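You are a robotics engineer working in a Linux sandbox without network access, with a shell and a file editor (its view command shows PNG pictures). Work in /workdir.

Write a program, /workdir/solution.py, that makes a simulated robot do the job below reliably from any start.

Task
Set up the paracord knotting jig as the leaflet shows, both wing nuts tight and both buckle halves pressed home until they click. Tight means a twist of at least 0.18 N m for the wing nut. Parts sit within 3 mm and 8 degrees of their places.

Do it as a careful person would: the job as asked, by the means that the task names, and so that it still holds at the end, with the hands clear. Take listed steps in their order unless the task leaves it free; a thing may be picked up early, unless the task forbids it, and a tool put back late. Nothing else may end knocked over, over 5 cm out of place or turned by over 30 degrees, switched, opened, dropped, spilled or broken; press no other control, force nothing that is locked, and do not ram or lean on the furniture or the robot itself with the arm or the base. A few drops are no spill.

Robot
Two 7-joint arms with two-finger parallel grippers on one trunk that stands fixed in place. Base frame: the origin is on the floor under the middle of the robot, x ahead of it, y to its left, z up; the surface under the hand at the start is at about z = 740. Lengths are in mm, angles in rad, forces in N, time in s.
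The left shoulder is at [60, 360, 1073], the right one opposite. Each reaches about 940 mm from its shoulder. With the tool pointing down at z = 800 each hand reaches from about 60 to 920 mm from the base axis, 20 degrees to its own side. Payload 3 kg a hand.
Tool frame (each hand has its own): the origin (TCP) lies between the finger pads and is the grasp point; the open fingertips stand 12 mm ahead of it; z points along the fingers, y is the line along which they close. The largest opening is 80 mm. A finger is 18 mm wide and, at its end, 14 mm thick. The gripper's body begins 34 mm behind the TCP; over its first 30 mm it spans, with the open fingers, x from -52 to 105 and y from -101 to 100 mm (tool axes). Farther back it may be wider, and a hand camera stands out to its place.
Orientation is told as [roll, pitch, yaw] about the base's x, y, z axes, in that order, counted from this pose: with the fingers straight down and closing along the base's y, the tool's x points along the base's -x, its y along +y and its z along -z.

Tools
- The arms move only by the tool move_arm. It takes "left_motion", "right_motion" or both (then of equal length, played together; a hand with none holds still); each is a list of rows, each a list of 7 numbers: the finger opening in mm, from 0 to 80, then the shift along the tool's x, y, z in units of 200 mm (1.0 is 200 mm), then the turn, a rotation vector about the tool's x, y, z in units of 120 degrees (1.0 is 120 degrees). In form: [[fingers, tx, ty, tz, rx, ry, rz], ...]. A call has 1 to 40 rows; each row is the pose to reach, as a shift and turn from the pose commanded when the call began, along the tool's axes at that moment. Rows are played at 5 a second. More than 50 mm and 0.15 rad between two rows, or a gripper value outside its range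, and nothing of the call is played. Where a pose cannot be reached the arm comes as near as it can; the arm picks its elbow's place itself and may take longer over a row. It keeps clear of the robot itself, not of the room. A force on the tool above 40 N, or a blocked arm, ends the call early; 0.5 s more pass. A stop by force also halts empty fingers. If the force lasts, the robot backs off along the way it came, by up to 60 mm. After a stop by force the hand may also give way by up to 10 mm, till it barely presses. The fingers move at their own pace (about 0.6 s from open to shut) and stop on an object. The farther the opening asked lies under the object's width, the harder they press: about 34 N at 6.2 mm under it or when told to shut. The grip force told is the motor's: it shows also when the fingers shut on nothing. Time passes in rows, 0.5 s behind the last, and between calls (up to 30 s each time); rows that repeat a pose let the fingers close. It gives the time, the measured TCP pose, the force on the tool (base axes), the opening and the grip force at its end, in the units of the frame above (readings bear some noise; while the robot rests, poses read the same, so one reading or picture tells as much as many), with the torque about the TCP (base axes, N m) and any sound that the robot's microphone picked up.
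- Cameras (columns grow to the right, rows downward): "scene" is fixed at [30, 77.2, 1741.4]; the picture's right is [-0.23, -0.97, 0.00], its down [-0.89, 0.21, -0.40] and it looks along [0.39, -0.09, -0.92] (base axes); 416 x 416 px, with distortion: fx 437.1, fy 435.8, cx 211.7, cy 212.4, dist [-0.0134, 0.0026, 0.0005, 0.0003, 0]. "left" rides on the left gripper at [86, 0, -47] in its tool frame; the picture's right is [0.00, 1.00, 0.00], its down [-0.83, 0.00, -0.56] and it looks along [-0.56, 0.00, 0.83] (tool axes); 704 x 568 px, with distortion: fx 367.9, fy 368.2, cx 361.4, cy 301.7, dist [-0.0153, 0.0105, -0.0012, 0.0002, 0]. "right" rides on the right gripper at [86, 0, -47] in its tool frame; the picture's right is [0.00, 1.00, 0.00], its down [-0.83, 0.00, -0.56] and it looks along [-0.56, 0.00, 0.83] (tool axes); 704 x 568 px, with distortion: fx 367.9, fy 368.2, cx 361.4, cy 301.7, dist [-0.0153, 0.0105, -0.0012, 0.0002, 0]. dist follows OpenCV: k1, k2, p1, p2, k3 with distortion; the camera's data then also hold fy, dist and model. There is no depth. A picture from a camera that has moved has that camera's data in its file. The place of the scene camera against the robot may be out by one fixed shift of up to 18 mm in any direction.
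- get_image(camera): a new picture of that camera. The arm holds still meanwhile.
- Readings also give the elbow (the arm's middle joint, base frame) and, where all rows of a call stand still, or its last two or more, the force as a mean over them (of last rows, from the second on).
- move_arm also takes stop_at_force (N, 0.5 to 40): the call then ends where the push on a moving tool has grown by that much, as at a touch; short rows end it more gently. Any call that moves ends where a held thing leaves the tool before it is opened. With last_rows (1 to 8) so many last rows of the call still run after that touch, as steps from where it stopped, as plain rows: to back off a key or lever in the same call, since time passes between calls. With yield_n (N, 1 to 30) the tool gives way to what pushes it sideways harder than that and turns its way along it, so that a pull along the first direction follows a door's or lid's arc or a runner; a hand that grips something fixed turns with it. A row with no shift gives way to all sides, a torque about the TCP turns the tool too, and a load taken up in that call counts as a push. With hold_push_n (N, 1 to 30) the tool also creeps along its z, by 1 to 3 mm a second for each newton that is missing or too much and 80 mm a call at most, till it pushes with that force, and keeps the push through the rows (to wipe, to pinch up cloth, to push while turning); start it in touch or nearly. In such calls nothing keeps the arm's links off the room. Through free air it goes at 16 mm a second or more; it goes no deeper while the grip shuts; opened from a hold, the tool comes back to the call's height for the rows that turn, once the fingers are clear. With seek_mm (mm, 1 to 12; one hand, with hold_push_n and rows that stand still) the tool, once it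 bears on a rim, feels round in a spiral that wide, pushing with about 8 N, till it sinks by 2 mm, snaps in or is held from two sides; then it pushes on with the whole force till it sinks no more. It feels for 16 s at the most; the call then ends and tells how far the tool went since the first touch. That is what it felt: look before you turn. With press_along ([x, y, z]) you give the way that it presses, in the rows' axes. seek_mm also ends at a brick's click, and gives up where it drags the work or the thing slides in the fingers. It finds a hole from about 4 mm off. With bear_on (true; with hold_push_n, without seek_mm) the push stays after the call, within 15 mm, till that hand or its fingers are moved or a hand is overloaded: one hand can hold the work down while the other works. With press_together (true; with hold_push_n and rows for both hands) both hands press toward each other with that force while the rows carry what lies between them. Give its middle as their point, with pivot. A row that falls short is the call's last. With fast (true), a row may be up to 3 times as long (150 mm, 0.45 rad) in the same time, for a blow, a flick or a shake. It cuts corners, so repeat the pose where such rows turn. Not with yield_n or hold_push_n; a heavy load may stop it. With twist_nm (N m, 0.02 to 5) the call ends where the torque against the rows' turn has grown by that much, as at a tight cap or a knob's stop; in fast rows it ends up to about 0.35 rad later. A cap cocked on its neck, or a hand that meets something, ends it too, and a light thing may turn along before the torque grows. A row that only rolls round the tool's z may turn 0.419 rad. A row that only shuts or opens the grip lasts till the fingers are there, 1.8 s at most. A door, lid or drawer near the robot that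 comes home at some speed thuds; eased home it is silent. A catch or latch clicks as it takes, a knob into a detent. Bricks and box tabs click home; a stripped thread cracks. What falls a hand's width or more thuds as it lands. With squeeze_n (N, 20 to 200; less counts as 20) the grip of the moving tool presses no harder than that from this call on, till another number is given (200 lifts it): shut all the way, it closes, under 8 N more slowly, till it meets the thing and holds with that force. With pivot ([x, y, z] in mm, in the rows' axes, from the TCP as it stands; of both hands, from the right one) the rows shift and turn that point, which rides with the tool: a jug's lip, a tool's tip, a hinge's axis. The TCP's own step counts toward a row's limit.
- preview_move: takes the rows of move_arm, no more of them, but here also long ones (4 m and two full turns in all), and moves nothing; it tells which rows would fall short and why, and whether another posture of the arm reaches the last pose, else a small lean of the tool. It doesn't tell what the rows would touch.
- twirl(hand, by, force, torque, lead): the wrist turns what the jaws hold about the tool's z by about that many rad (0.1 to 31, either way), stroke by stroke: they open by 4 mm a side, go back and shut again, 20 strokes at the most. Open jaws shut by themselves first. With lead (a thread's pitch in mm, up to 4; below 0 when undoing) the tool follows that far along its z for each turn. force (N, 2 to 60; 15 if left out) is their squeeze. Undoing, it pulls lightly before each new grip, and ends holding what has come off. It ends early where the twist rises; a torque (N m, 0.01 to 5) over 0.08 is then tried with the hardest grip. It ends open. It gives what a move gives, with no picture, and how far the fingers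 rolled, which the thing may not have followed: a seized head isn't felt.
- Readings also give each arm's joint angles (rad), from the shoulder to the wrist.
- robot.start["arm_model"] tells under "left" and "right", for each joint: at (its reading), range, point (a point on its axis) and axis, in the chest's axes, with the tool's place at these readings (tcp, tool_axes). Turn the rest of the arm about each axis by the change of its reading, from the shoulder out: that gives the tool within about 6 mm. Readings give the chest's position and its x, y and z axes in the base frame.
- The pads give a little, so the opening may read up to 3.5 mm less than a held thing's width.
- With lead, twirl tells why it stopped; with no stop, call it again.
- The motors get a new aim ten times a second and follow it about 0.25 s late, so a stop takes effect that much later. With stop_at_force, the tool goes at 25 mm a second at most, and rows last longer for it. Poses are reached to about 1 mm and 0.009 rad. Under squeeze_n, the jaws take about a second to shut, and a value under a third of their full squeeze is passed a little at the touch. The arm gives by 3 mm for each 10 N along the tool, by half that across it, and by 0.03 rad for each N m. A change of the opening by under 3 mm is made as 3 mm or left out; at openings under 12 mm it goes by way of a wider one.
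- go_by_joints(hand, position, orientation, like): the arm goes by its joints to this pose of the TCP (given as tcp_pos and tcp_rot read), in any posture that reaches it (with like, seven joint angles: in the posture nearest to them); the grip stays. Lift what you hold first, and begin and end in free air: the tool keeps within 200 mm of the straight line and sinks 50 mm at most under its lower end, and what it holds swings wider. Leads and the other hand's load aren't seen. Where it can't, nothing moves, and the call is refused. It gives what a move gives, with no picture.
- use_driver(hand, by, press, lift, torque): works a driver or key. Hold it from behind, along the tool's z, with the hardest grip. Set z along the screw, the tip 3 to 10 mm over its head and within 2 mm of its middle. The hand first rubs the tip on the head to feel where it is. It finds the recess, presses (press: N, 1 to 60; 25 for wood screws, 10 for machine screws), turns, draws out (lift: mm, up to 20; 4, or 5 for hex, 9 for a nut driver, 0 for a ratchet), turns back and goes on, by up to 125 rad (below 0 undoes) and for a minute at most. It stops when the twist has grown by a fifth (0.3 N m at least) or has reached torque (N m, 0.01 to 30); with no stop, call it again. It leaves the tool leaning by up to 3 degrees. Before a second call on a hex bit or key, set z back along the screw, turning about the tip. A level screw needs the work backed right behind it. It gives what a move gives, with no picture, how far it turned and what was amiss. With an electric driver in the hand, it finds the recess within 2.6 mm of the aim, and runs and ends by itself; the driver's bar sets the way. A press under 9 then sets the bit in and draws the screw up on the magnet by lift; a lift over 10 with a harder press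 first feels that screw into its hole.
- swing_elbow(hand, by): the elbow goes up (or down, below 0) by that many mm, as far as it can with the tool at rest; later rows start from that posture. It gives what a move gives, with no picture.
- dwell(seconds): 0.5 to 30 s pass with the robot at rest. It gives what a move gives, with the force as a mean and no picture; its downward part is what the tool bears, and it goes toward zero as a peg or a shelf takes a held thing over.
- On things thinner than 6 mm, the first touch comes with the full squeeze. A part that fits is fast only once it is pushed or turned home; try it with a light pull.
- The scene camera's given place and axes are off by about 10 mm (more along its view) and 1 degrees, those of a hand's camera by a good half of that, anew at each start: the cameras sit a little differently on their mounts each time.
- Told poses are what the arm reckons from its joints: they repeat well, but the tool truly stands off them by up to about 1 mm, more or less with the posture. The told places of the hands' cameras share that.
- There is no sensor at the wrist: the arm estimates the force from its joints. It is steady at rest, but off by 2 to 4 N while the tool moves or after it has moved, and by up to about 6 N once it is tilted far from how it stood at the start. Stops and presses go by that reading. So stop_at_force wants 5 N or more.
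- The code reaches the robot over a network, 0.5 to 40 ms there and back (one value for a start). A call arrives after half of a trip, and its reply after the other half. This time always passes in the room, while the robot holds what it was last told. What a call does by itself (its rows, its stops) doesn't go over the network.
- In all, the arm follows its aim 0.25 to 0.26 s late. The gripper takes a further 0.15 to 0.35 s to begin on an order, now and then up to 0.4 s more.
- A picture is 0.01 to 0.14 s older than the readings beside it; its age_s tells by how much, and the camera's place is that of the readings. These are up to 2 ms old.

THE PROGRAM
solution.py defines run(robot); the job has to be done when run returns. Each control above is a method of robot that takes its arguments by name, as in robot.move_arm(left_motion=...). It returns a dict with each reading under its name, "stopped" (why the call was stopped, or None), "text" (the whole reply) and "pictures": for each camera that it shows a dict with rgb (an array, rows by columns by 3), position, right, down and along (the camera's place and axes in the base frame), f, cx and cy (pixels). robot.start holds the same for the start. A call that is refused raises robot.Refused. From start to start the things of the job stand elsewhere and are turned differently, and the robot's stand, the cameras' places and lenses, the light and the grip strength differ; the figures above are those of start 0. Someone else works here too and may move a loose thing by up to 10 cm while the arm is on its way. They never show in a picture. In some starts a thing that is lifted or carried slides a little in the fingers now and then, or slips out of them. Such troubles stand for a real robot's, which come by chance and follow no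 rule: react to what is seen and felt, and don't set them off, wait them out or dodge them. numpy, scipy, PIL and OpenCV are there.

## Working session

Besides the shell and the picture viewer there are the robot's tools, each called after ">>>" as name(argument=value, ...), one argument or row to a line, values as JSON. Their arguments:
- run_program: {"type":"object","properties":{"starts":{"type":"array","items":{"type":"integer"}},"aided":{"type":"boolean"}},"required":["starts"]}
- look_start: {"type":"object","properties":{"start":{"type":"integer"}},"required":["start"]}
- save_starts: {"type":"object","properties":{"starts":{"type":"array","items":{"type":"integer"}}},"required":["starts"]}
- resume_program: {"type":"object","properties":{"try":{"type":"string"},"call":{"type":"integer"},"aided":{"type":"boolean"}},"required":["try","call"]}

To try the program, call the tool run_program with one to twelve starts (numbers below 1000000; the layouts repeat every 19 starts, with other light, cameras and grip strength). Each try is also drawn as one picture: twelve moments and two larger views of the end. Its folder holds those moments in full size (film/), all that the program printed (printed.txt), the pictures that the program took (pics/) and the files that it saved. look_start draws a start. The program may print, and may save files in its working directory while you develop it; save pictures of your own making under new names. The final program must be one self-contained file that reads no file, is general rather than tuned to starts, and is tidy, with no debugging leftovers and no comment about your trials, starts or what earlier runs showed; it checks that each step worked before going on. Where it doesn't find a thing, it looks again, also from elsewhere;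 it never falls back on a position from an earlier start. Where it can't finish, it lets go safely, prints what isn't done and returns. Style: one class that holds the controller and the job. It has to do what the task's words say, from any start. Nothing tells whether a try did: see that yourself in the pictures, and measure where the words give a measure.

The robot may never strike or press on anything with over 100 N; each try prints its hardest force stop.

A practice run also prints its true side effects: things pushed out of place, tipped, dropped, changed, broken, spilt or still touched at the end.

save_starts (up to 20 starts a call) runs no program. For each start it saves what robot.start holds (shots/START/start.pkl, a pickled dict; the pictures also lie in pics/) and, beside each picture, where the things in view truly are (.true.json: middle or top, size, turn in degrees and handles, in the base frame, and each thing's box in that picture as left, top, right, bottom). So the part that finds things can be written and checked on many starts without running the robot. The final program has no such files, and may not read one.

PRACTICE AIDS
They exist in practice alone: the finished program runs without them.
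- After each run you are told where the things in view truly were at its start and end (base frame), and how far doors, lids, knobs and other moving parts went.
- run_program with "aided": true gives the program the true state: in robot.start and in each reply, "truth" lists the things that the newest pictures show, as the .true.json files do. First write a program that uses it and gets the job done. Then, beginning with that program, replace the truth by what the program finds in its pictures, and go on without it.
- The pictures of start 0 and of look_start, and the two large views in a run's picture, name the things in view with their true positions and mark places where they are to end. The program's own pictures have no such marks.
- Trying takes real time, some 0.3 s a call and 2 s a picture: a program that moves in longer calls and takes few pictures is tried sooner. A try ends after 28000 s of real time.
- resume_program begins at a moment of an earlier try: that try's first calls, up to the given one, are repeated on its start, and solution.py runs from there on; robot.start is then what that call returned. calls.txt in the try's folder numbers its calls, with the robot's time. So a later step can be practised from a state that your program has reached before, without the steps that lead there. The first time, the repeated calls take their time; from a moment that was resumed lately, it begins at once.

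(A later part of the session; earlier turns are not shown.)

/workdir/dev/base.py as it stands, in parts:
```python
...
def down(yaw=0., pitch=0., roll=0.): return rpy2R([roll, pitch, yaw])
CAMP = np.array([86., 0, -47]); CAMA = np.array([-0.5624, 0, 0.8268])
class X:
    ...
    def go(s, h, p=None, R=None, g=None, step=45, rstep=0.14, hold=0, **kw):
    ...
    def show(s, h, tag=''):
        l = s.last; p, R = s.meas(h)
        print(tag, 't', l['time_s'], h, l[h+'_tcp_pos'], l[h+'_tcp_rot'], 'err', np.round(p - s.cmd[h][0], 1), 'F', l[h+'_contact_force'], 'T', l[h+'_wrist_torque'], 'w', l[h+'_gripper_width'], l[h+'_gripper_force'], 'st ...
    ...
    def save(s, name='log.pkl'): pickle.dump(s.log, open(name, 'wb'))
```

View /workdir/dev/v/lf0.png

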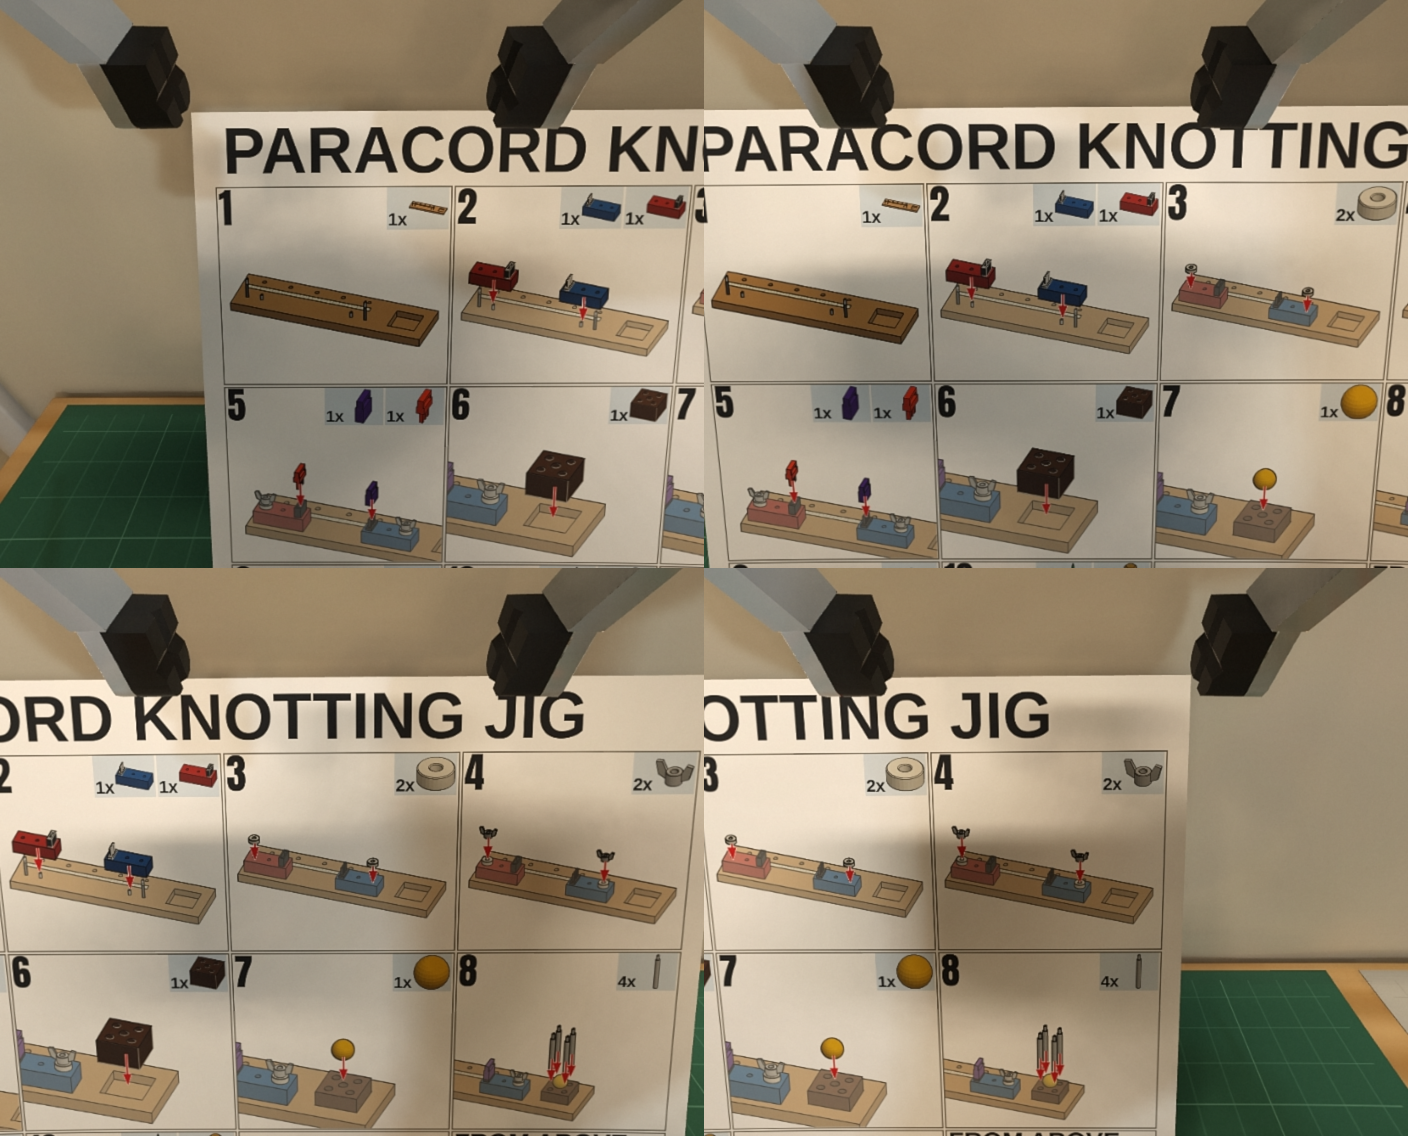

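View /workdir/dev/v/lf2.png

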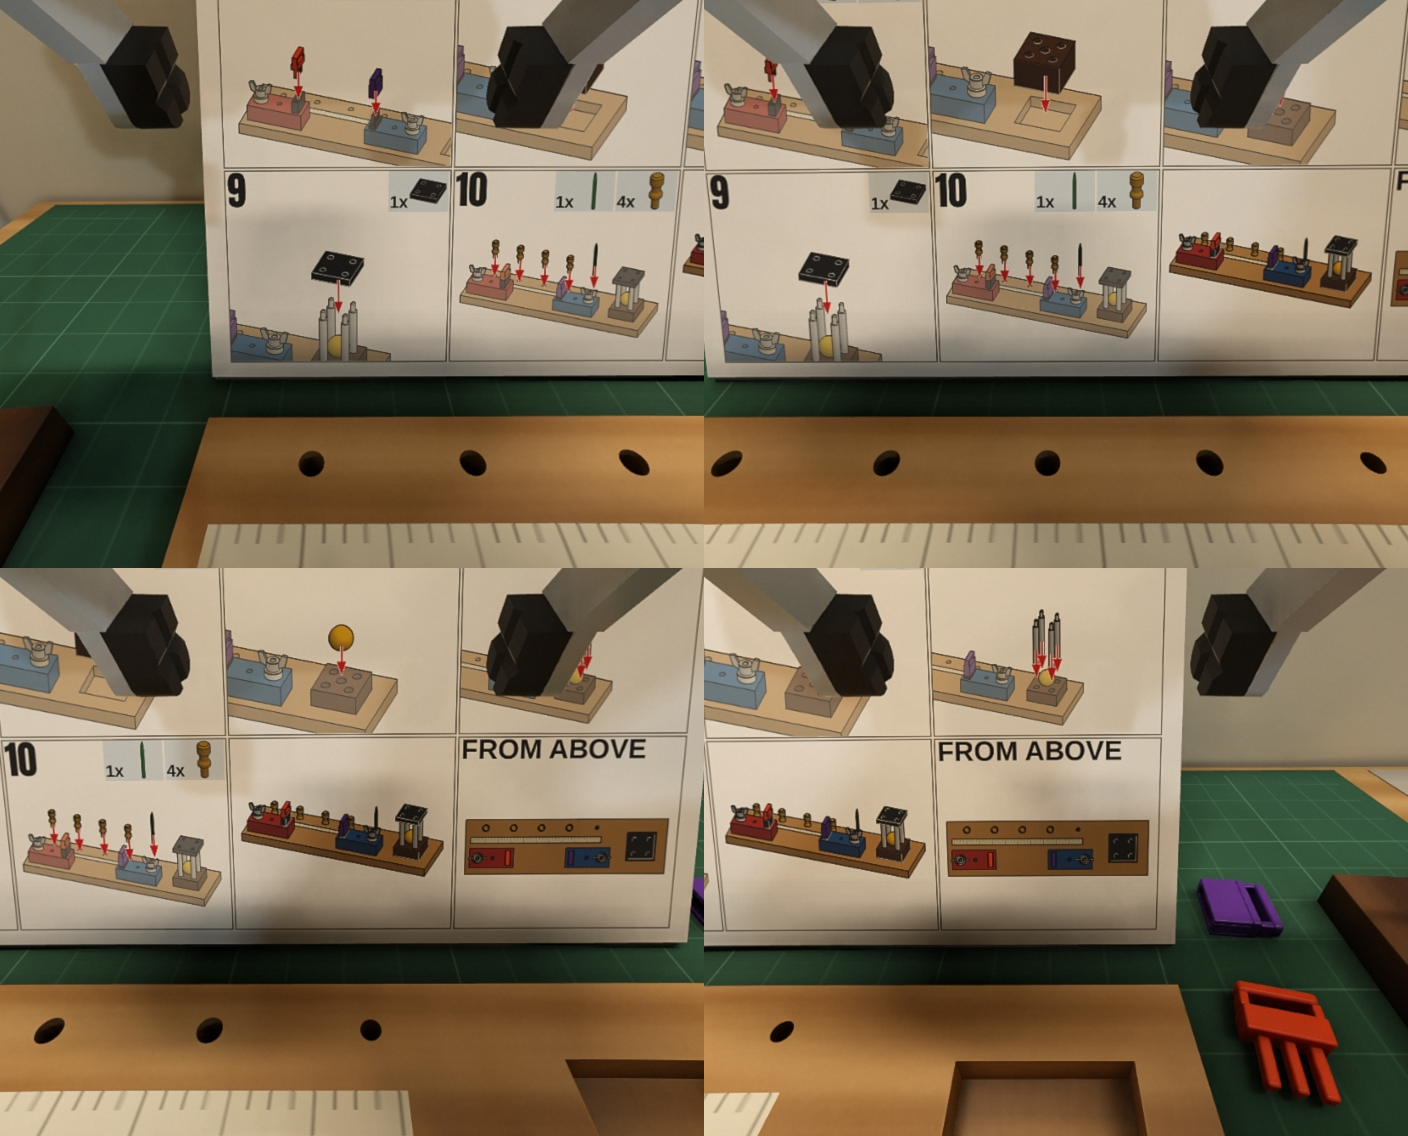

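```bash
cd /workdir
cat > dev/e2.py <<'EOF'
def run(robot):
    x = X(robot)
    def P(h, tag):
        r = robot.get_image(camera=h); x.log.append((tag, h, dict(x.last), r['pictures'][h]))
    x.go('left', [450, 420, 1050], down())
    h='right'
    x.go(h, [480, -100, 950], down())
    for yaw in (-1.2, -0.6, 0, 0.6, 1.2):
        x.go(h, [500, -80, 880], down(yaw), hold=1); P(h, 'cal')
    for p, R in (([440,-80,880], down()), ([500,-160,880], down()), ([500,-80,960], down()), ([460,-80,880], down(0,0.5)), ([500,-80,880], down(0,0,0.35)), ([500,-80,880], down(0,0,-0.35))):
        x.go(h, p, R, hold=1); P(h, 'cal')
    x.go(h, [500, -80, 880], down())
    for g in (60, 40, 20, 0, 80):
        x.go(h, g=g, hold=4); P(h, 'fing')
    things = dict(blue=[413,-186,765], spacer=[403,-102,750], nut=[455,-68,750], block=[450,14,770], peg=[345,-116,760], collar=[442,92,745], orange=[580,-262,745], purple=[640,-270,745], ball=[352,-338,754], stud=[545,-90,780], pocket=[560,-180,760], fid=[630,-350,800])
    for k, p in things.items():
        for yaw, pitch in ((0, 0.0), (0.0, 0.55), (1.3 if k not in ('purple','orange','fid', 'pocket') else 0.7, -0.3)):
            R = down(yaw, pitch)
            d = 140 if k not in ('stud','pocket','fid','purple','orange') else 165
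            cam = np.array(p) - d * (R @ CAMA); t = cam - R @ CAMP
            x.go(h, x.cmd[h][0]*[1,1,0]+[0,0,900]); x.go(h, [t[0], t[1], 900], R)
            x.go(h, t, R, hold=1); P(h, k)
            if x.last['stopped']: x.show(h, k)
    x.go(h, x.cmd[h][0]*[1,1,0]+[0,0,950]); x.go(h, [450,-350,1000], down())
    h='left'
    x.go(h, [450, 150, 950], down())
    for yaw in (-1.2, -0.6, 0, 0.6, 1.2):
        x.go(h, [500, 60, 880], down(yaw), hold=1); P(h, 'cal')
    for p, R in (([440,60,880], down()), ([500,-20,880], down()), ([500,60,960], down()), ([460,60,880], down(0,0.5)), ([500,60,880], down(0,0,0.35)), ([500,60,880], down(0,0,-0.35))):
        x.go(h, p, R, hold=1); P(h, 'cal')
    things = dict(red=[354,149,765], nut2=[375,-5,750], peg2=[365,291,760], rod=[537,280,815], stud2=[545,150,780])
    for k, p in things.items():
        for yaw, pitch in ((0, 0.0), (0.0, 0.55), (-1.3, -0.3)):
            R = down(yaw, pitch)
            d = 140 if k not in ('stud2','rod') else 180
            cam = np.array(p) - d * (R @ CAMA); t = cam - R @ CAMP
            x.go(h, x.cmd[h][0]*[1,1,0]+[0,0,920]); x.go(h, [t[0], t[1], 920], R)
            x.go(h, t, R, hold=1); P(h, k)
            if x.last['stopped']: x.show(h, k)
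    x.save()
EOF
cat dev/base.py dev/e2.py > solution.py; python3 -c "
import pickle
for i in range(0,19,3):
    s=pickle.load(open(f'shots/{i}/start.pkl','rb'))
    print([(p['f'],p['fy'],p['cx'],p['cy'],p['dist']) for c,p in s['pictures'].items() if c!='scene'])
"
```

```text
[(367.9, 368.2, 361.4, 301.7, array([-0.0153,  0.0105, -0.0012,  0.0002,  0.    ])), (367.9, 368.2, 361.4, 301.7, array([-0.0153,  0.0105, -0.0012,  0.0002,  0.    ]))]
[(367.9, 368.2, 361.4, 301.7, array([-0.0153,  0.0105, -0.0012,  0.0002,  0.    ])), (367.9, 368.2, 361.4, 301.7, array([-0.0153,  0.0105, -0.0012,  0.0002,  0.    ]))]
[(367.9, 368.2, 361.4, 301.7, array([-0.0153,  0.0105, -0.0012,  0.0002,  0.    ])), (367.9, 368.2, 361.4, 301.7, array([-0.0153,  0.0105, -0.0012,  0.0002,  0.    ]))]
[(367.9, 368.2, 361.4, 301.7, array([-0.0153,  0.0105, -0.0012,  0.0002,  0.    ])), (367.9, 368.2, 361.4, 301.7, array([-0.0153,  0.0105, -0.0012,  0.0002,  0.    ]))]
[(367.9, 368.2, 361.4, 301.7, array([-0.0153,  0.0105, -0.0012,  0.0002,  0.    ])), (367.9, 368.2, 361.4, 301.7, array([-0.0153,  0.0105, -0.0012,  0.0002,  0.    ]))]
[(367.9, 368.2, 361.4, 301.7, array([-0.0153,  0.0105, -0.0012,  0.0002,  0.    ])), (367.9, 368.2, 361.4, 301.7, array([-0.0153,  0.0105, -0.0012,  0.0002,  0.    ]))]
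[(367.9, 368.2, 361.4, 301.7, array([-0.0153,  0.0105, -0.0012,  0.0002,  0.    ])), (367.9, 368.2, 361.4, 301.7, array([-0.0153,  0.0105, -0.0012,  0.0002,  0.    ]))]
```

>>> run_program(
  starts=[0],
)

```text
start 0: the program ran to its end; ended at 273 s after 264 calls; force stops 1, the hardest at 40 N; side effects: none; picture: runs/004_start0/film.png
truly, at the start (base frame, mm): jig board middle [560.0, -25.0, 772.0], turned -90.0 degrees; red end block middle [354.0, 149.0, 763.0], turned 40.0 degrees; nylon collar middle [442.0, 92.0, 744.0], turned 72.0 degrees; blue end block middle [413.0, -186.0, 764.0], turned 4.0 degrees; nylon collar middle [332.0, 57.0, 744.0], turned 97.0 degrees; rod block middle [450.0, 14.0, 758.0], turned -136.0 degrees; knotting rod middle [585.0, 307.0, 792.0], turned -85.0 degrees; cord peg middle [365.0, 291.0, 760.0], turned 89.0 degrees; knotting rod middle [589.0, 259.0, 792.0], turned -85.0 degrees; cord peg middle [565.0, 360.0, 760.0], turned -7.0 degrees; knotting rod middle [535.0, 303.0, 792.0], turned -85.0 degrees; cord peg middle [449.0, 190.0, 760.0], turned -49.0 degrees; knotting rod middle [539.0, 255.0, 792.0], turned -85.0 degrees; cord peg middle [345.0, -116.0, 760.0], turned 5.0 degrees; core ball middle [352.0, -338.0, 754.0], turned -83.0 degrees; rod spacer middle [403.0, -102.0, 745.0], turned 164.0 degrees
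truly, at the end (base frame, mm): jig board middle [560.0, -25.0, 772.0], turned -90.0 degrees; red end block middle [354.0, 149.0, 763.0], turned 40.0 degrees; nylon collar middle [442.0, 92.0, 744.0], turned 72.0 degrees; blue end block middle [413.0, -186.0, 764.0], turned 4.0 degrees; nylon collar middle [332.0, 57.0, 744.0], turned 97.0 degrees; rod block middle [450.0, 14.0, 758.0], turned -136.0 degrees; cord peg middle [365.0, 291.0, 760.0], turned 89.0 degrees; knotting rod middle [589.0, 259.0, 792.0], turned -85.0 degrees; cord peg middle [449.0, 190.0, 760.0], turned -49.0 degrees; knotting rod middle [539.0, 255.0, 792.0], turned -85.0 degrees; cord peg middle [345.0, -116.0, 760.0], turned 5.0 degrees; core ball middle [352.0, -338.0, 754.0], turned -83.0 degrees; rod spacer middle [403.0, -102.0, 745.0], turned 164.0 degrees; lacing fid middle [645.0, -345.0, 784.0], turned -94.0 degrees; pronged buckle middle [602.0, -264.0, 745.0], turned 167.0 degrees; wing nut middle [371.0, -17.0, 748.0], turned 146.0 degrees
purple t 129.8 right [681.0, -270.9, 880.6] [0.0, 0.54, -0.003] err [0. 0. 0.] F [0.4, -1.5, 0.5] T [0.15, -0.08, -0.2] w 80.0 0.0 stop stopped in row 2 (right hand): the force on the tool passed its limit at 40 N (the readings are from after the stop); the commanded pose is now the measured one
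```

```bash
cd /workdir; cat > dev/util.py <<'EOF'
import cv2, numpy as np, pickle
def sheet(ims, cols, path, labels=None):
    ims=[i.copy() for i in ims]
    if labels:
        for i,l in zip(ims,labels): cv2.putText(i,str(l),(4,16),0,0.55,(255,255,0),1,cv2.LINE_AA)
    H=max(i.shape[0] for i in ims); W=max(i.shape[1] for i in ims)
    ims=[cv2.copyMakeBorder(i,0,H-i.shape[0],0,W-i.shape[1],0) for i in ims]
    while len(ims)%cols: ims.append(np.zeros_like(ims[0]))
    cv2.imwrite(path,np.vstack([np.hstack(ims[k:k+cols]) for k in range(0,len(ims),cols)])[:,:,::-1])
EOF
python3 - <<'EOF'
import sys; sys.path.insert(0,'dev')
from util import *
L=pickle.load(open('runs/004_start0/log.pkl','rb'))
def crop(p,r,z): 
    return cv2.resize(p['rgb'][302-r:302+r,361-r:361+r][::-1,::-1],None,fx=z,fy=z,interpolation=cv2.INTER_CUBIC)
def S(tags,r,z,path,cols=3):
    sel=[(i,l) for t in tags for i,l in enumerate(L) if l[0]==t]
    sheet([crop(l[3],r,z) for i,l in sel],cols,path,[f'{i} {l[0]}' for i,l in sel])
S(['blue','red','block'],140,1.6,'dev/v/a.png')
S(['nut','nut2','peg','peg2','collar','orange'],70,2,'dev/v/b.png',6)
S(['purple','spacer','fid','rod'],110,1.6,'dev/v/c.png',3)
EOF
```

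```text
(no output)
```

View /workdir/dev/v/a.png

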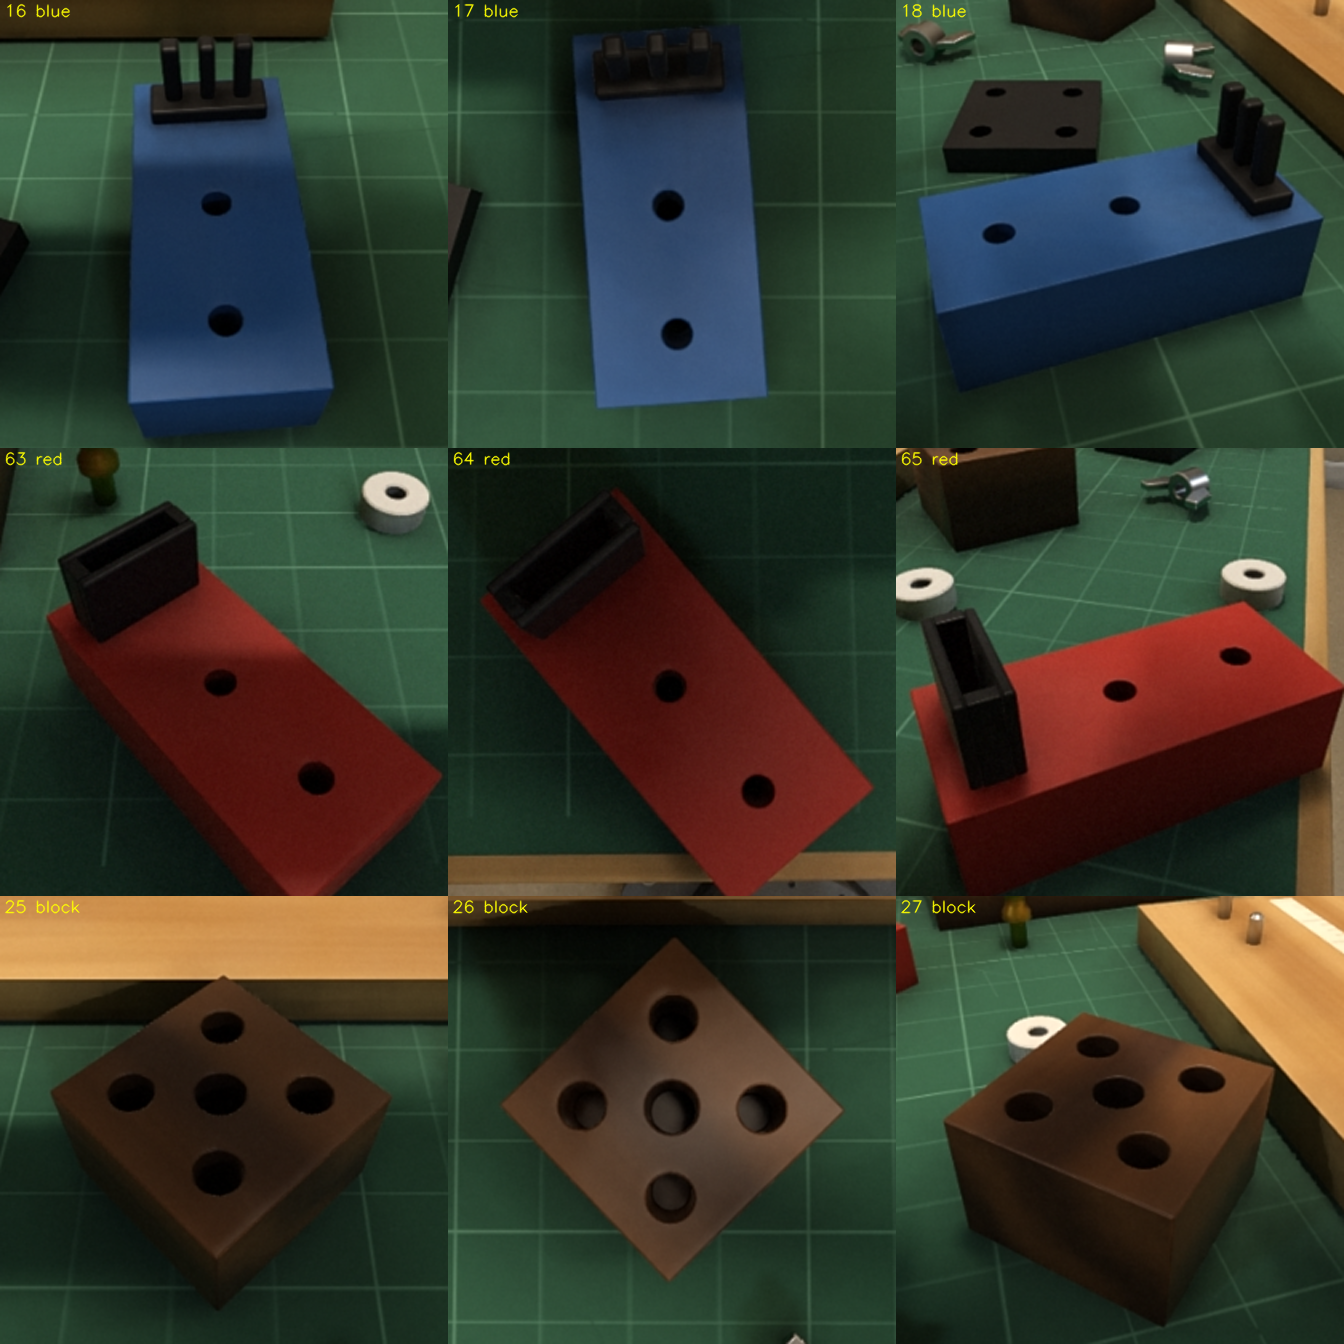

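View /workdir/dev/v/b.png

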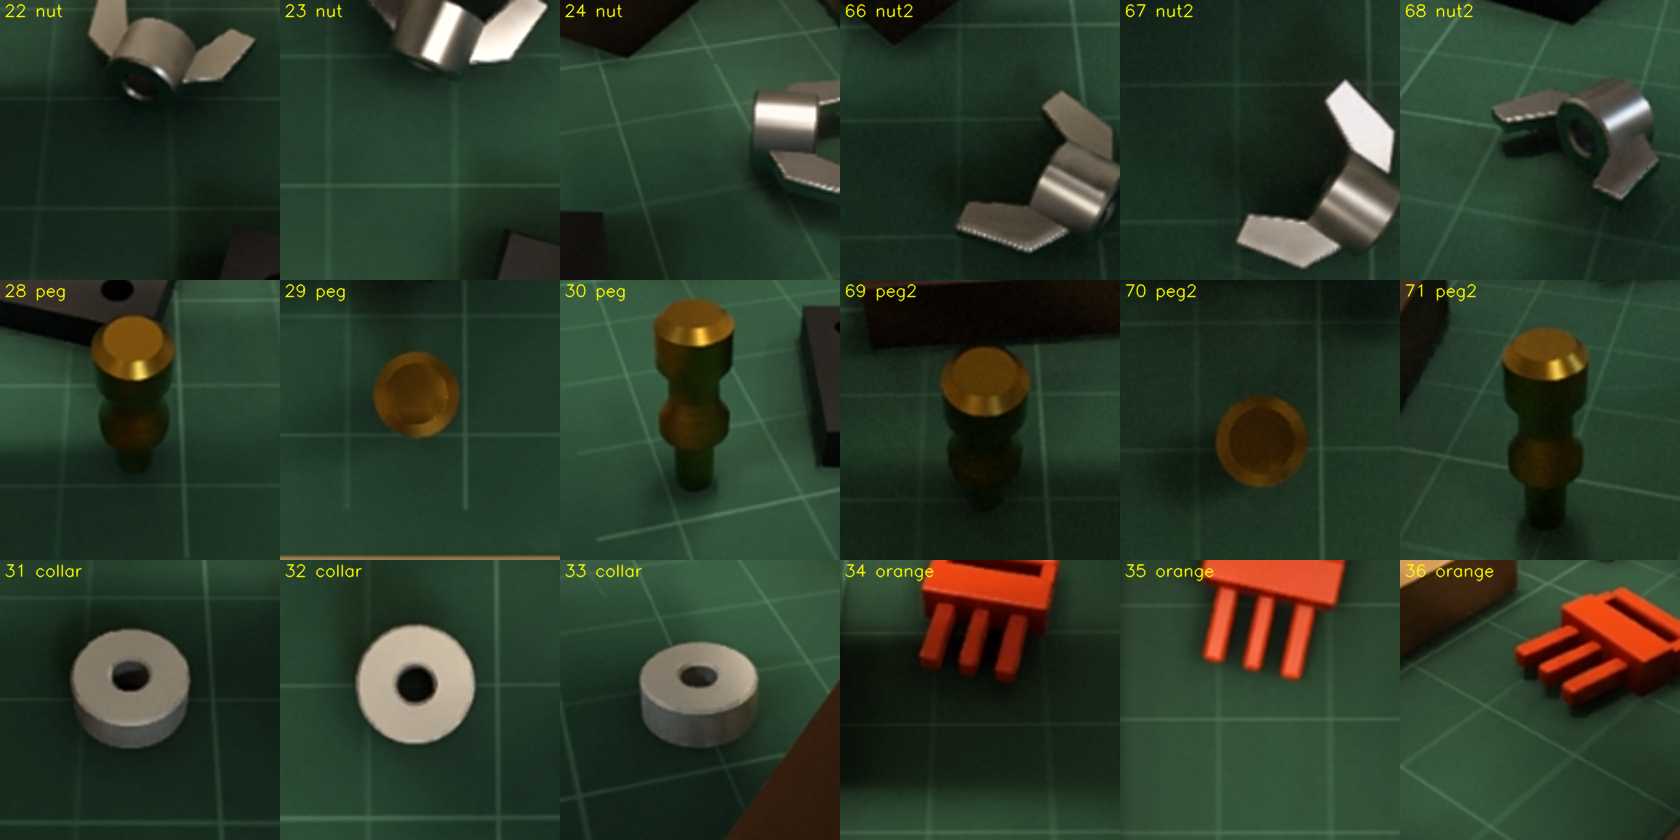

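View /workdir/dev/v/c.png

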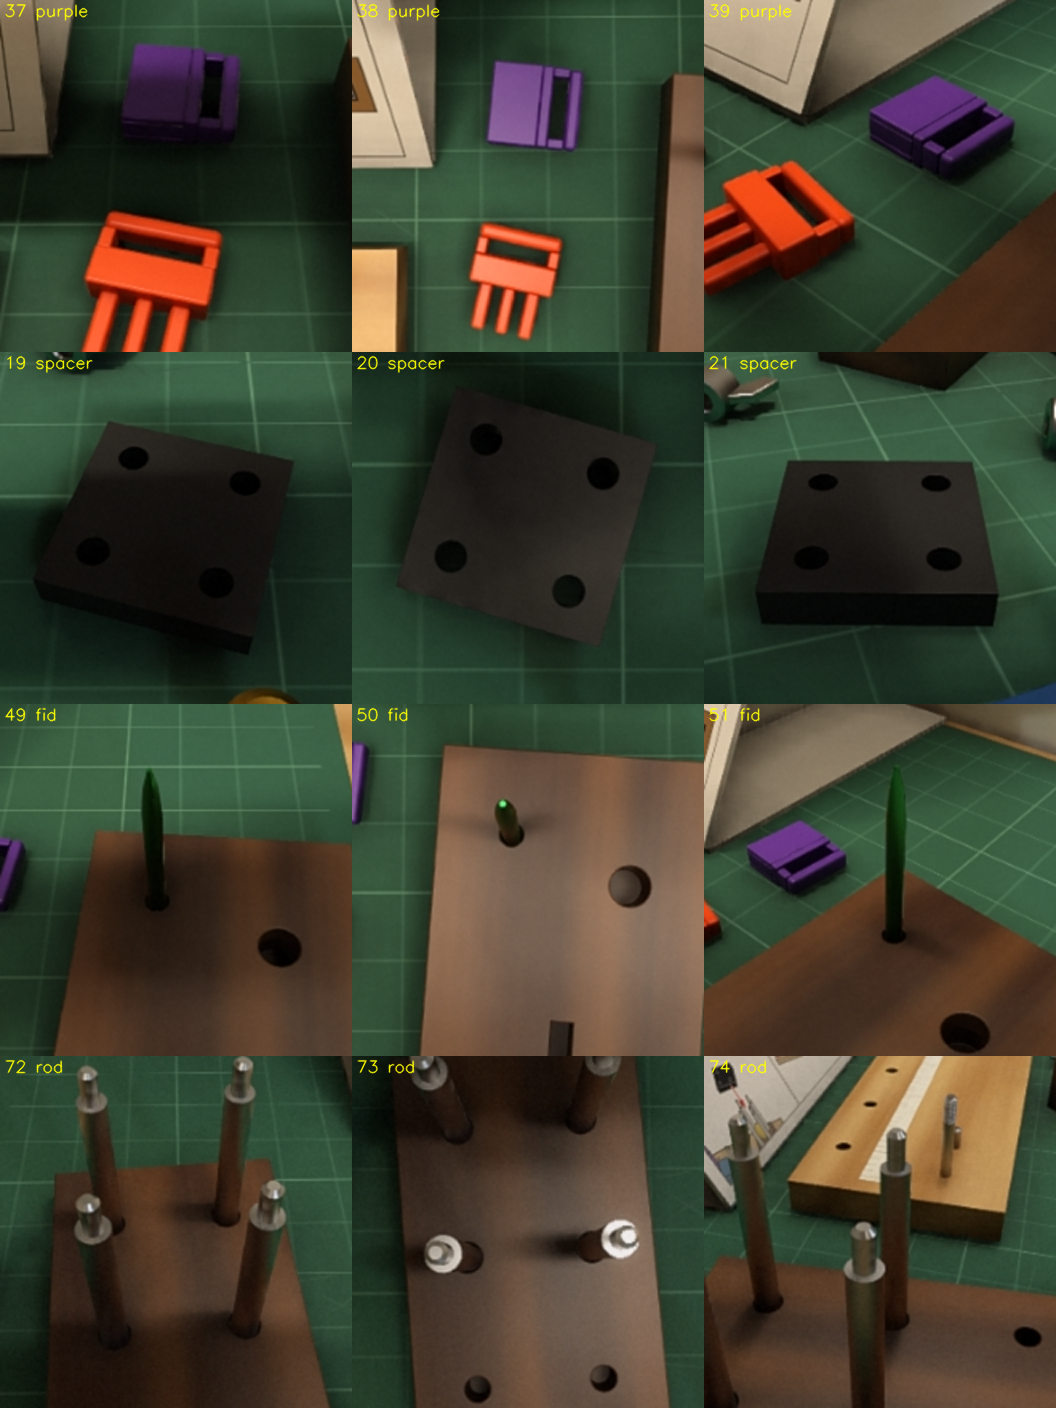

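```bash
cd /workdir; cat > dev/ba.py <<'EOF'
import sys; sys.path.insert(0,'/workdir/dev')
from util import *
from base import *
from scipy.optimize import least_squares
def Kd(p): return np.array([[p['f'],0,p['cx']],[0,p['fy'],p['cy']],[0,0,1]]), np.array(p['dist'])
def camR(p):
    M=np.column_stack([p['right'],p['down'],p['along']]); u,_,v=np.linalg.svd(M); return u@v
def feats(p):
    g=cv2.cvtColor(p['rgb'],cv2.COLOR_RGB2GRAY); g=cv2.createCLAHE(3,(6,6)).apply(g)
    m=np.full(g.shape,255,np.uint8); m[420:]=0
    k,d=cv2.SIFT_create(2500,contrastThreshold=0.02,enable_precise_upscale=True).detectAndCompute(g,m)
    uv=np.array([a.pt for a in k]); K,D=Kd(p)
    n=cv2.undistortPoints(uv[:,None],K,D)[:,0]
    return np.column_stack([n,np.ones(len(n))]),d
def calib(views, free_f=False):
    F=[feats(p) for p in views]; Rs=np.array([camR(p) for p in views]); Ps=np.array([p['position'] for p in views])
    I,J,A,B=[],[],[],[]
    bf=cv2.BFMatcher()
    for i in range(len(views)):
        for j in range(i):
            for m,n in bf.knnMatch(F[i][1],F[j][1],k=2):
                if m.distance<0.75*n.distance: I.append(i);J.append(j);A.append(F[i][0][m.queryIdx]);B.append(F[j][0][m.trainIdx])
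    I,J,A,B=map(np.array,(I,J,A,B))
    def res(x,s):
        dR=Rot.from_rotvec(x[3:6]/100).as_matrix(); R=Rs@dR; P=Ps+Rs@x[:3]
        k=np.array([1+x[6]/100,1+x[6]/100,1]) if len(x)>6 else 1
        a=np.einsum('nij,nj->ni',R[I[s]],A[s]*k); b=np.einsum('nij,nj->ni',R[J[s]],B[s]*k)
        n=np.cross(a,b); n/=np.linalg.norm(n,axis=1)[:,None]
        t=P[J[s]]-P[I[s]]
        ta=np.einsum('ni,ni->n',np.cross(t,b),n)/np.linalg.norm(np.cross(a,b),axis=1)
        return np.einsum('ni,ni->n',t,n), P[I[s]]+a*ta[:,None], ta
    x=np.zeros(7 if free_f else 6); al=np.ones(len(I),bool)
    for thr in (12,3,1,0.8):
        r,X3,ta=res(x,al); s=(abs(r)<thr)&(X3[:,2]>715)&(X3[:,2]<1010)&(ta>80)&(ta<420)
        x=least_squares(lambda x:res(x,s)[0],x,loss='soft_l1',f_scale=thr/6).x
    r,X3,ta=res(x,s)
    h,e=np.histogram(X3[:,2],np.arange(730,790,0.5))
    print(s.sum(),np.round(x,2),'rms',r.std().round(3),'peaks',[(e[i]+.25,h[i]) for i in np.argsort(-h)[:6]])
    return x
if __name__=='__main__':
    L=pickle.load(open('/workdir/runs/004_start0/log.pkl','rb'))
    C={}
    for h in ('right','left'):
        V=[l[3] for l in L if l[0]=='cal' and l[1]==h]
        calib(V[:5]); calib(V[:8]); calib(V,True); C[h]=calib(V)
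        calib([l[3] for l in L if l[0] not in('cal','fing') and l[1]==h][:18])
    pickle.dump(C,open('/workdir/dev/cal0.pkl','wb'))
    sheet([l[3]['rgb'][::-1,::-1] for l in L if l[0]=='fing' or l[0].startswith('stud') or l[0]=='pocket'][2:11],3,'/workdir/dev/v/a.png')
EOF
python3 dev/ba.py
```

```text
0 [   0.13   70.44   49.16  -50.72   99.8  -103.1 ] rms nan peaks [(np.float64(730.25), np.int64(0)), (np.float64(730.75), np.int64(0)), (np.float64(731.25), np.int64(0)), (np.float64(731.75), np.int64(0)), (np.float64(732.25), np.int64(0)), (np.float64(732.75), np.int64(0))]
661 [ -0.6    8.61 -12.67   0.65  -0.12   0.54] rms 0.337 peaks [(np.float64(757.75), np.int64(37)), (np.float64(757.25), np.int64(32)), (np.float64(756.75), np.int64(27)), (np.float64(758.25), np.int64(26)), (np.float64(766.75), np.int64(24)), (np.float64(756.25), np.int64(18))]
1379 [-1.67  0.39  0.61  0.85  0.56 -0.33 -0.34] rms 0.357 peaks [(np.float64(742.25), np.int64(62)), (np.float64(742.75), np.int64(56)), (np.float64(741.75), np.int64(53)), (np.float64(741.25), np.int64(47)), (np.float64(743.25), np.int64(35)), (np.float64(752.25), np.int64(34))]
1382 [-1.69  0.16  1.17  0.78  0.57 -0.33] rms 0.358 peaks [(np.float64(742.25), np.int64(66)), (np.float64(741.75), np.int64(60)), (np.float64(742.75), np.int64(57)), (np.float64(741.25), np.int64(42)), (np.float64(750.25), np.int64(36)), (np.float64(740.75), np.int64(35))]
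505 [-1.6  -1.44  1.34  1.02  0.46  0.46] rms 0.376 peaks [(np.float64(739.25), np.int64(86)), (np.float64(739.75), np.int64(85)), (np.float64(740.25), np.int64(42)), (np.float64(740.75), np.int64(36)), (np.float64(738.75), np.int64(34)), (np.float64(738.25), np.int64(21))]
0 [ -0.22  77.54  38.53 -36.67 -86.26 -25.15] rms nan peaks [(np.float64(730.25), np.int64(0)), (np.float64(730.75), np.int64(0)), (np.float64(731.25), np.int64(0)), (np.float64(731.75), np.int64(0)), (np.float64(732.25), np.int64(0)), (np.float64(732.75), np.int64(0))]
555 [ 1.82  2.21  9.84 -0.83 -0.43  1.04] rms 0.324 peaks [(np.float64(757.75), np.int64(30)), (np.float64(738.25), np.int64(29)), (np.float64(758.25), np.int64(28)), (np.float64(737.75), np.int64(26)), (np.float64(746.25), np.int64(18)), (np.float64(747.25), np.int64(16))]
1141 [ 1.65  2.97  8.92 -0.88 -0.32  0.9   0.19] rms 0.326 peaks [(np.float64(759.25), np.int64(57)), (np.float64(759.75), np.int64(52)), (np.float64(740.25), np.int64(46)), (np.float64(739.25), np.int64(46)), (np.float64(739.75), np.int64(38)), (np.float64(748.75), np.int64(26))]
1144 [ 1.68  2.99  8.59 -0.87 -0.33  0.9 ] rms 0.329 peaks [(np.float64(759.25), np.int64(59)), (np.float64(739.75), np.int64(53)), (np.float64(759.75), np.int64(52)), (np.float64(739.25), np.int64(39)), (np.float64(740.25), np.int64(36)), (np.float64(758.75), np.int64(29))]
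209 [ 1.74  2.24  8.61 -1.12 -0.33  0.94] rms 0.333 peaks [(np.float64(739.25), np.int64(25)), (np.float64(738.75), np.int64(13)), (np.float64(759.25), np.int64(11)), (np.float64(758.75), np.int64(10)), (np.float64(738.25), np.int64(7)), (np.float64(743.25), np.int64(5))]
numpy/_core/_methods.py:222: RuntimeWarning: Degrees of freedom <= 0 for slice
  ret = _var(a, axis=axis, dtype=dtype, out=out, ddof=ddof,
numpy/_core/_methods.py:180: RuntimeWarning: invalid value encountered in divide
  arrmean = um.true_divide(arrmean, div, out=arrmean,
numpy/_core/_methods.py:214: RuntimeWarning: invalid value encountered in scalar divide
  ret = ret.dtype.type(ret / rcount)
```

View /workdir/dev/v/a.png

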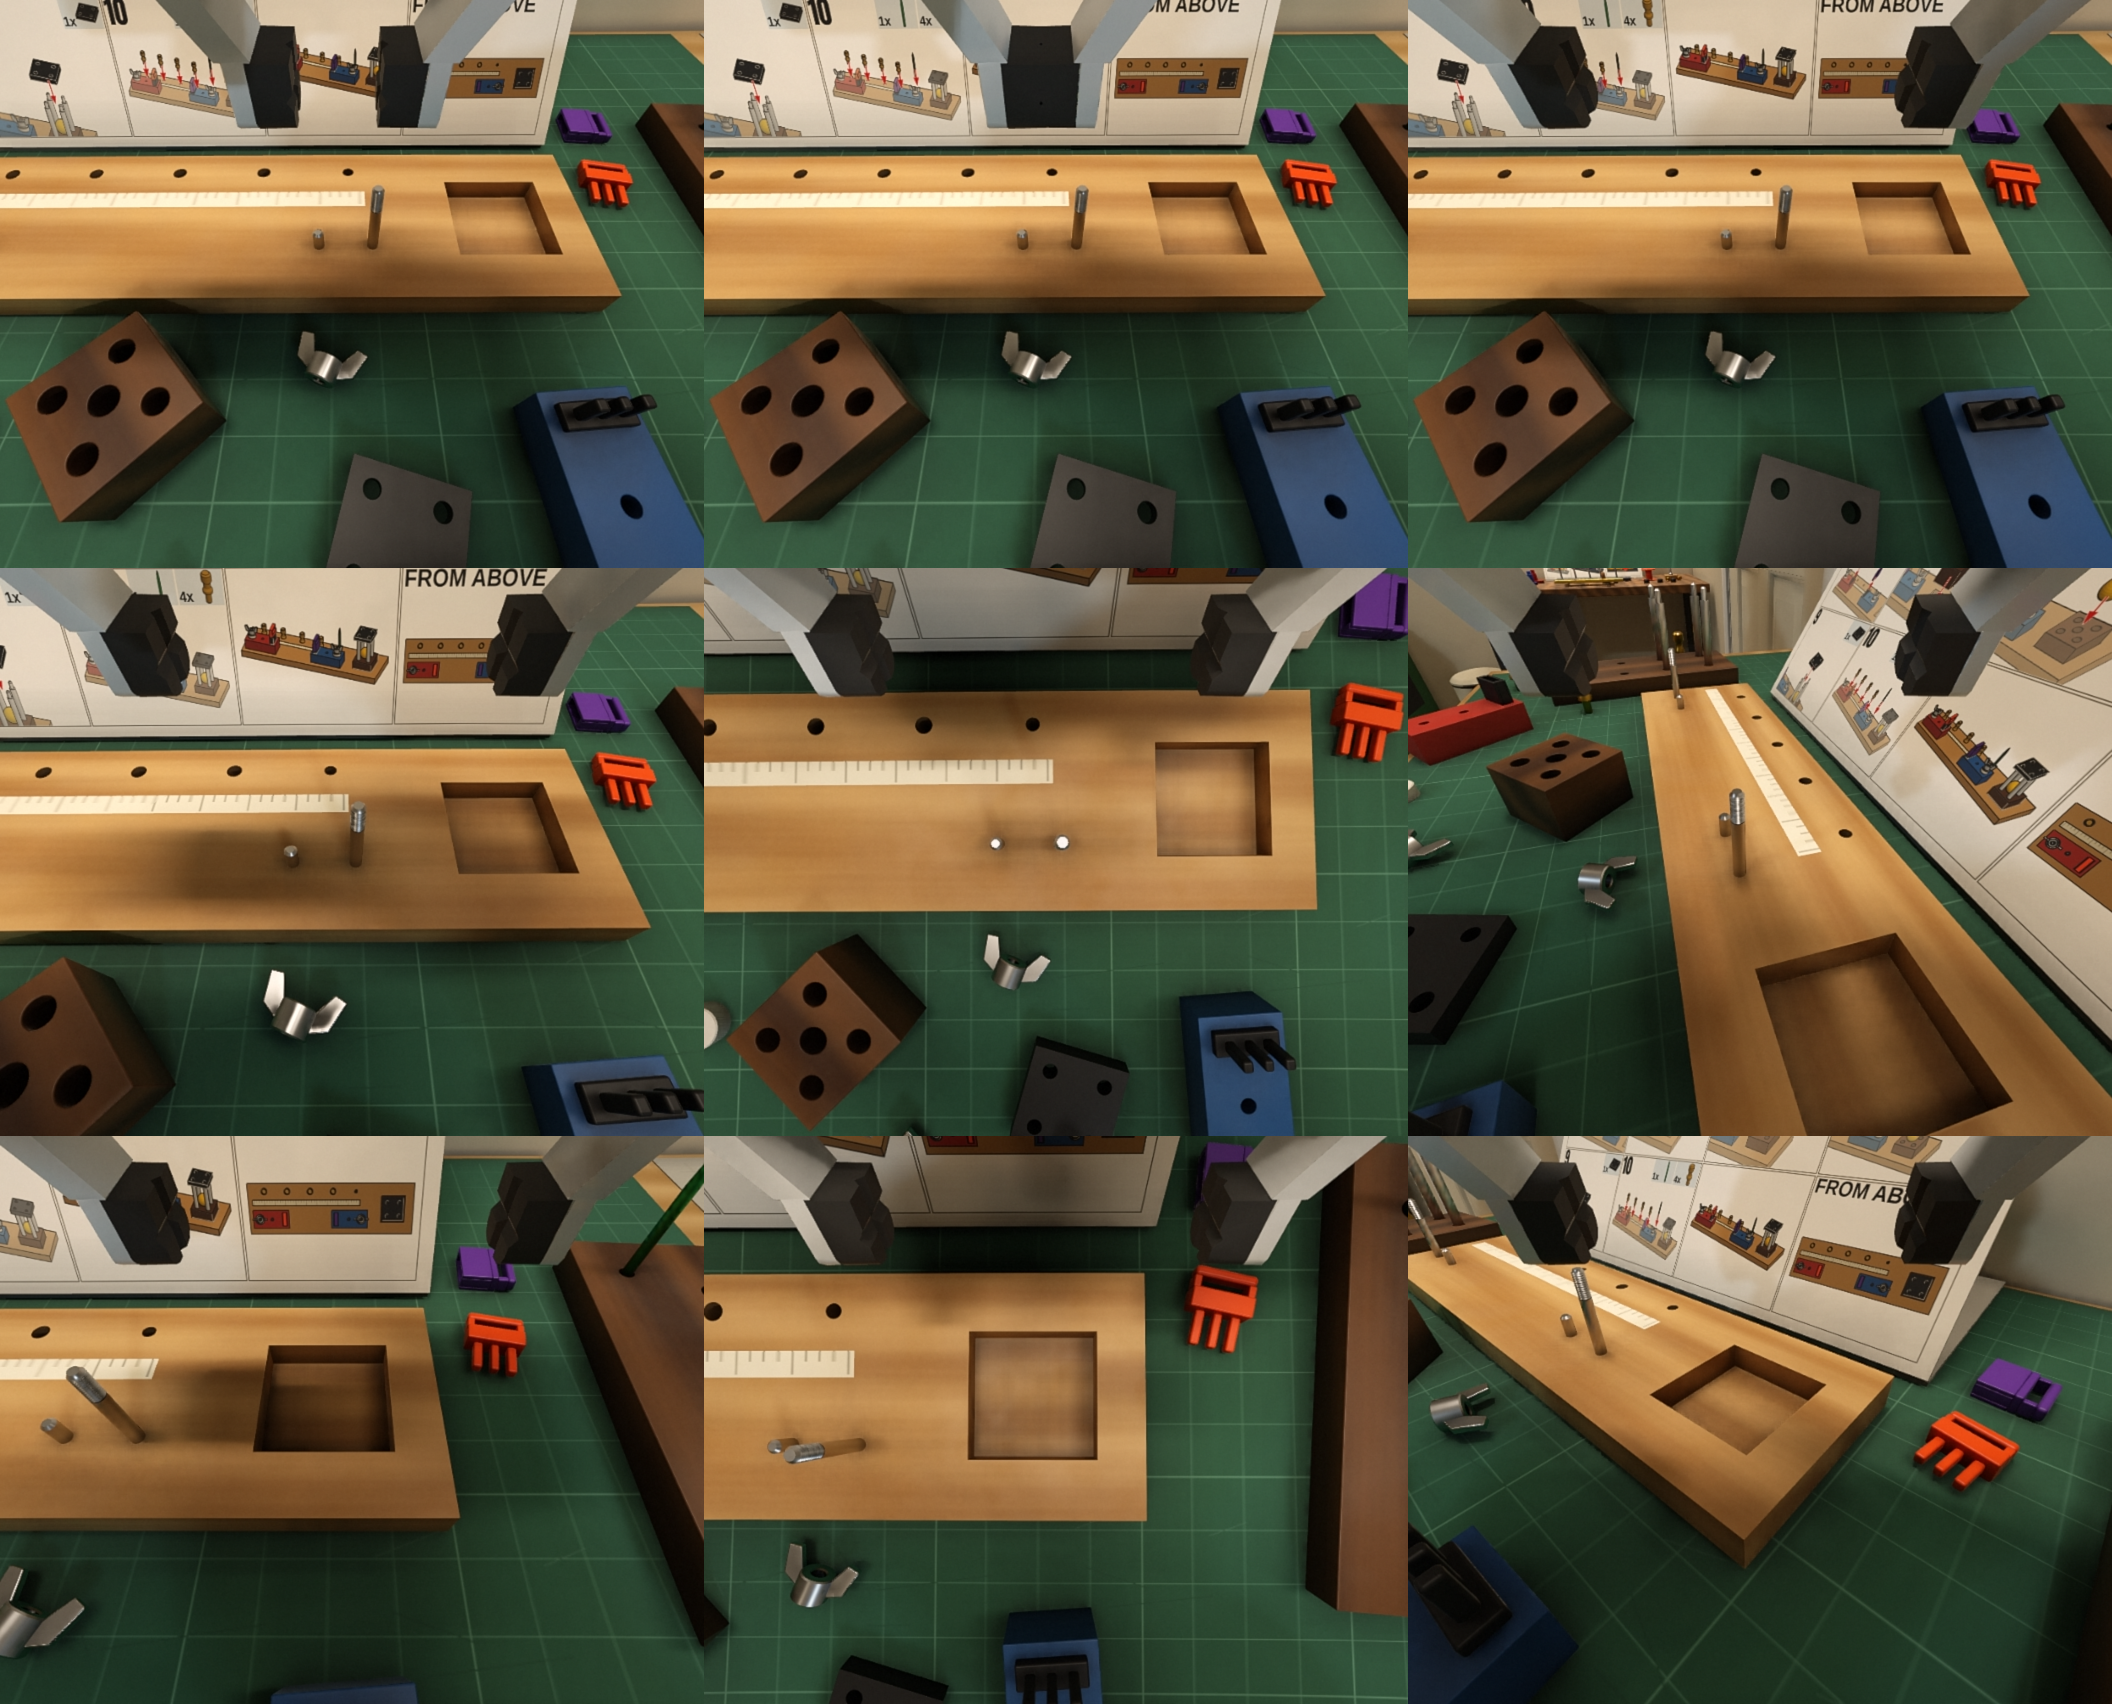

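```bash
cd /workdir; python3 - <<'EOF'
import sys; sys.path.insert(0,'dev')
from util import *
L=pickle.load(open('runs/004_start0/log.pkl','rb'))
def g(im): return (255*(im/255.)**0.55).astype(np.uint8)
F=[l for l in L if l[0]=='fing']
print([l[2]['right_gripper_width'] for l in F])
a=[cv2.resize(g(F[i][3]['rgb'][::-1,::-1][10:140,x0:x0+140]),None,fx=4,fy=4,interpolation=cv2.INTER_CUBIC) for i,x0 in ((4,70),(4,470),(2,260))]
sheet(a,3,'dev/v/a.png')
EOF
```

```text
[60.0, 40.0, 20.0, 0.0, 80.0]
```

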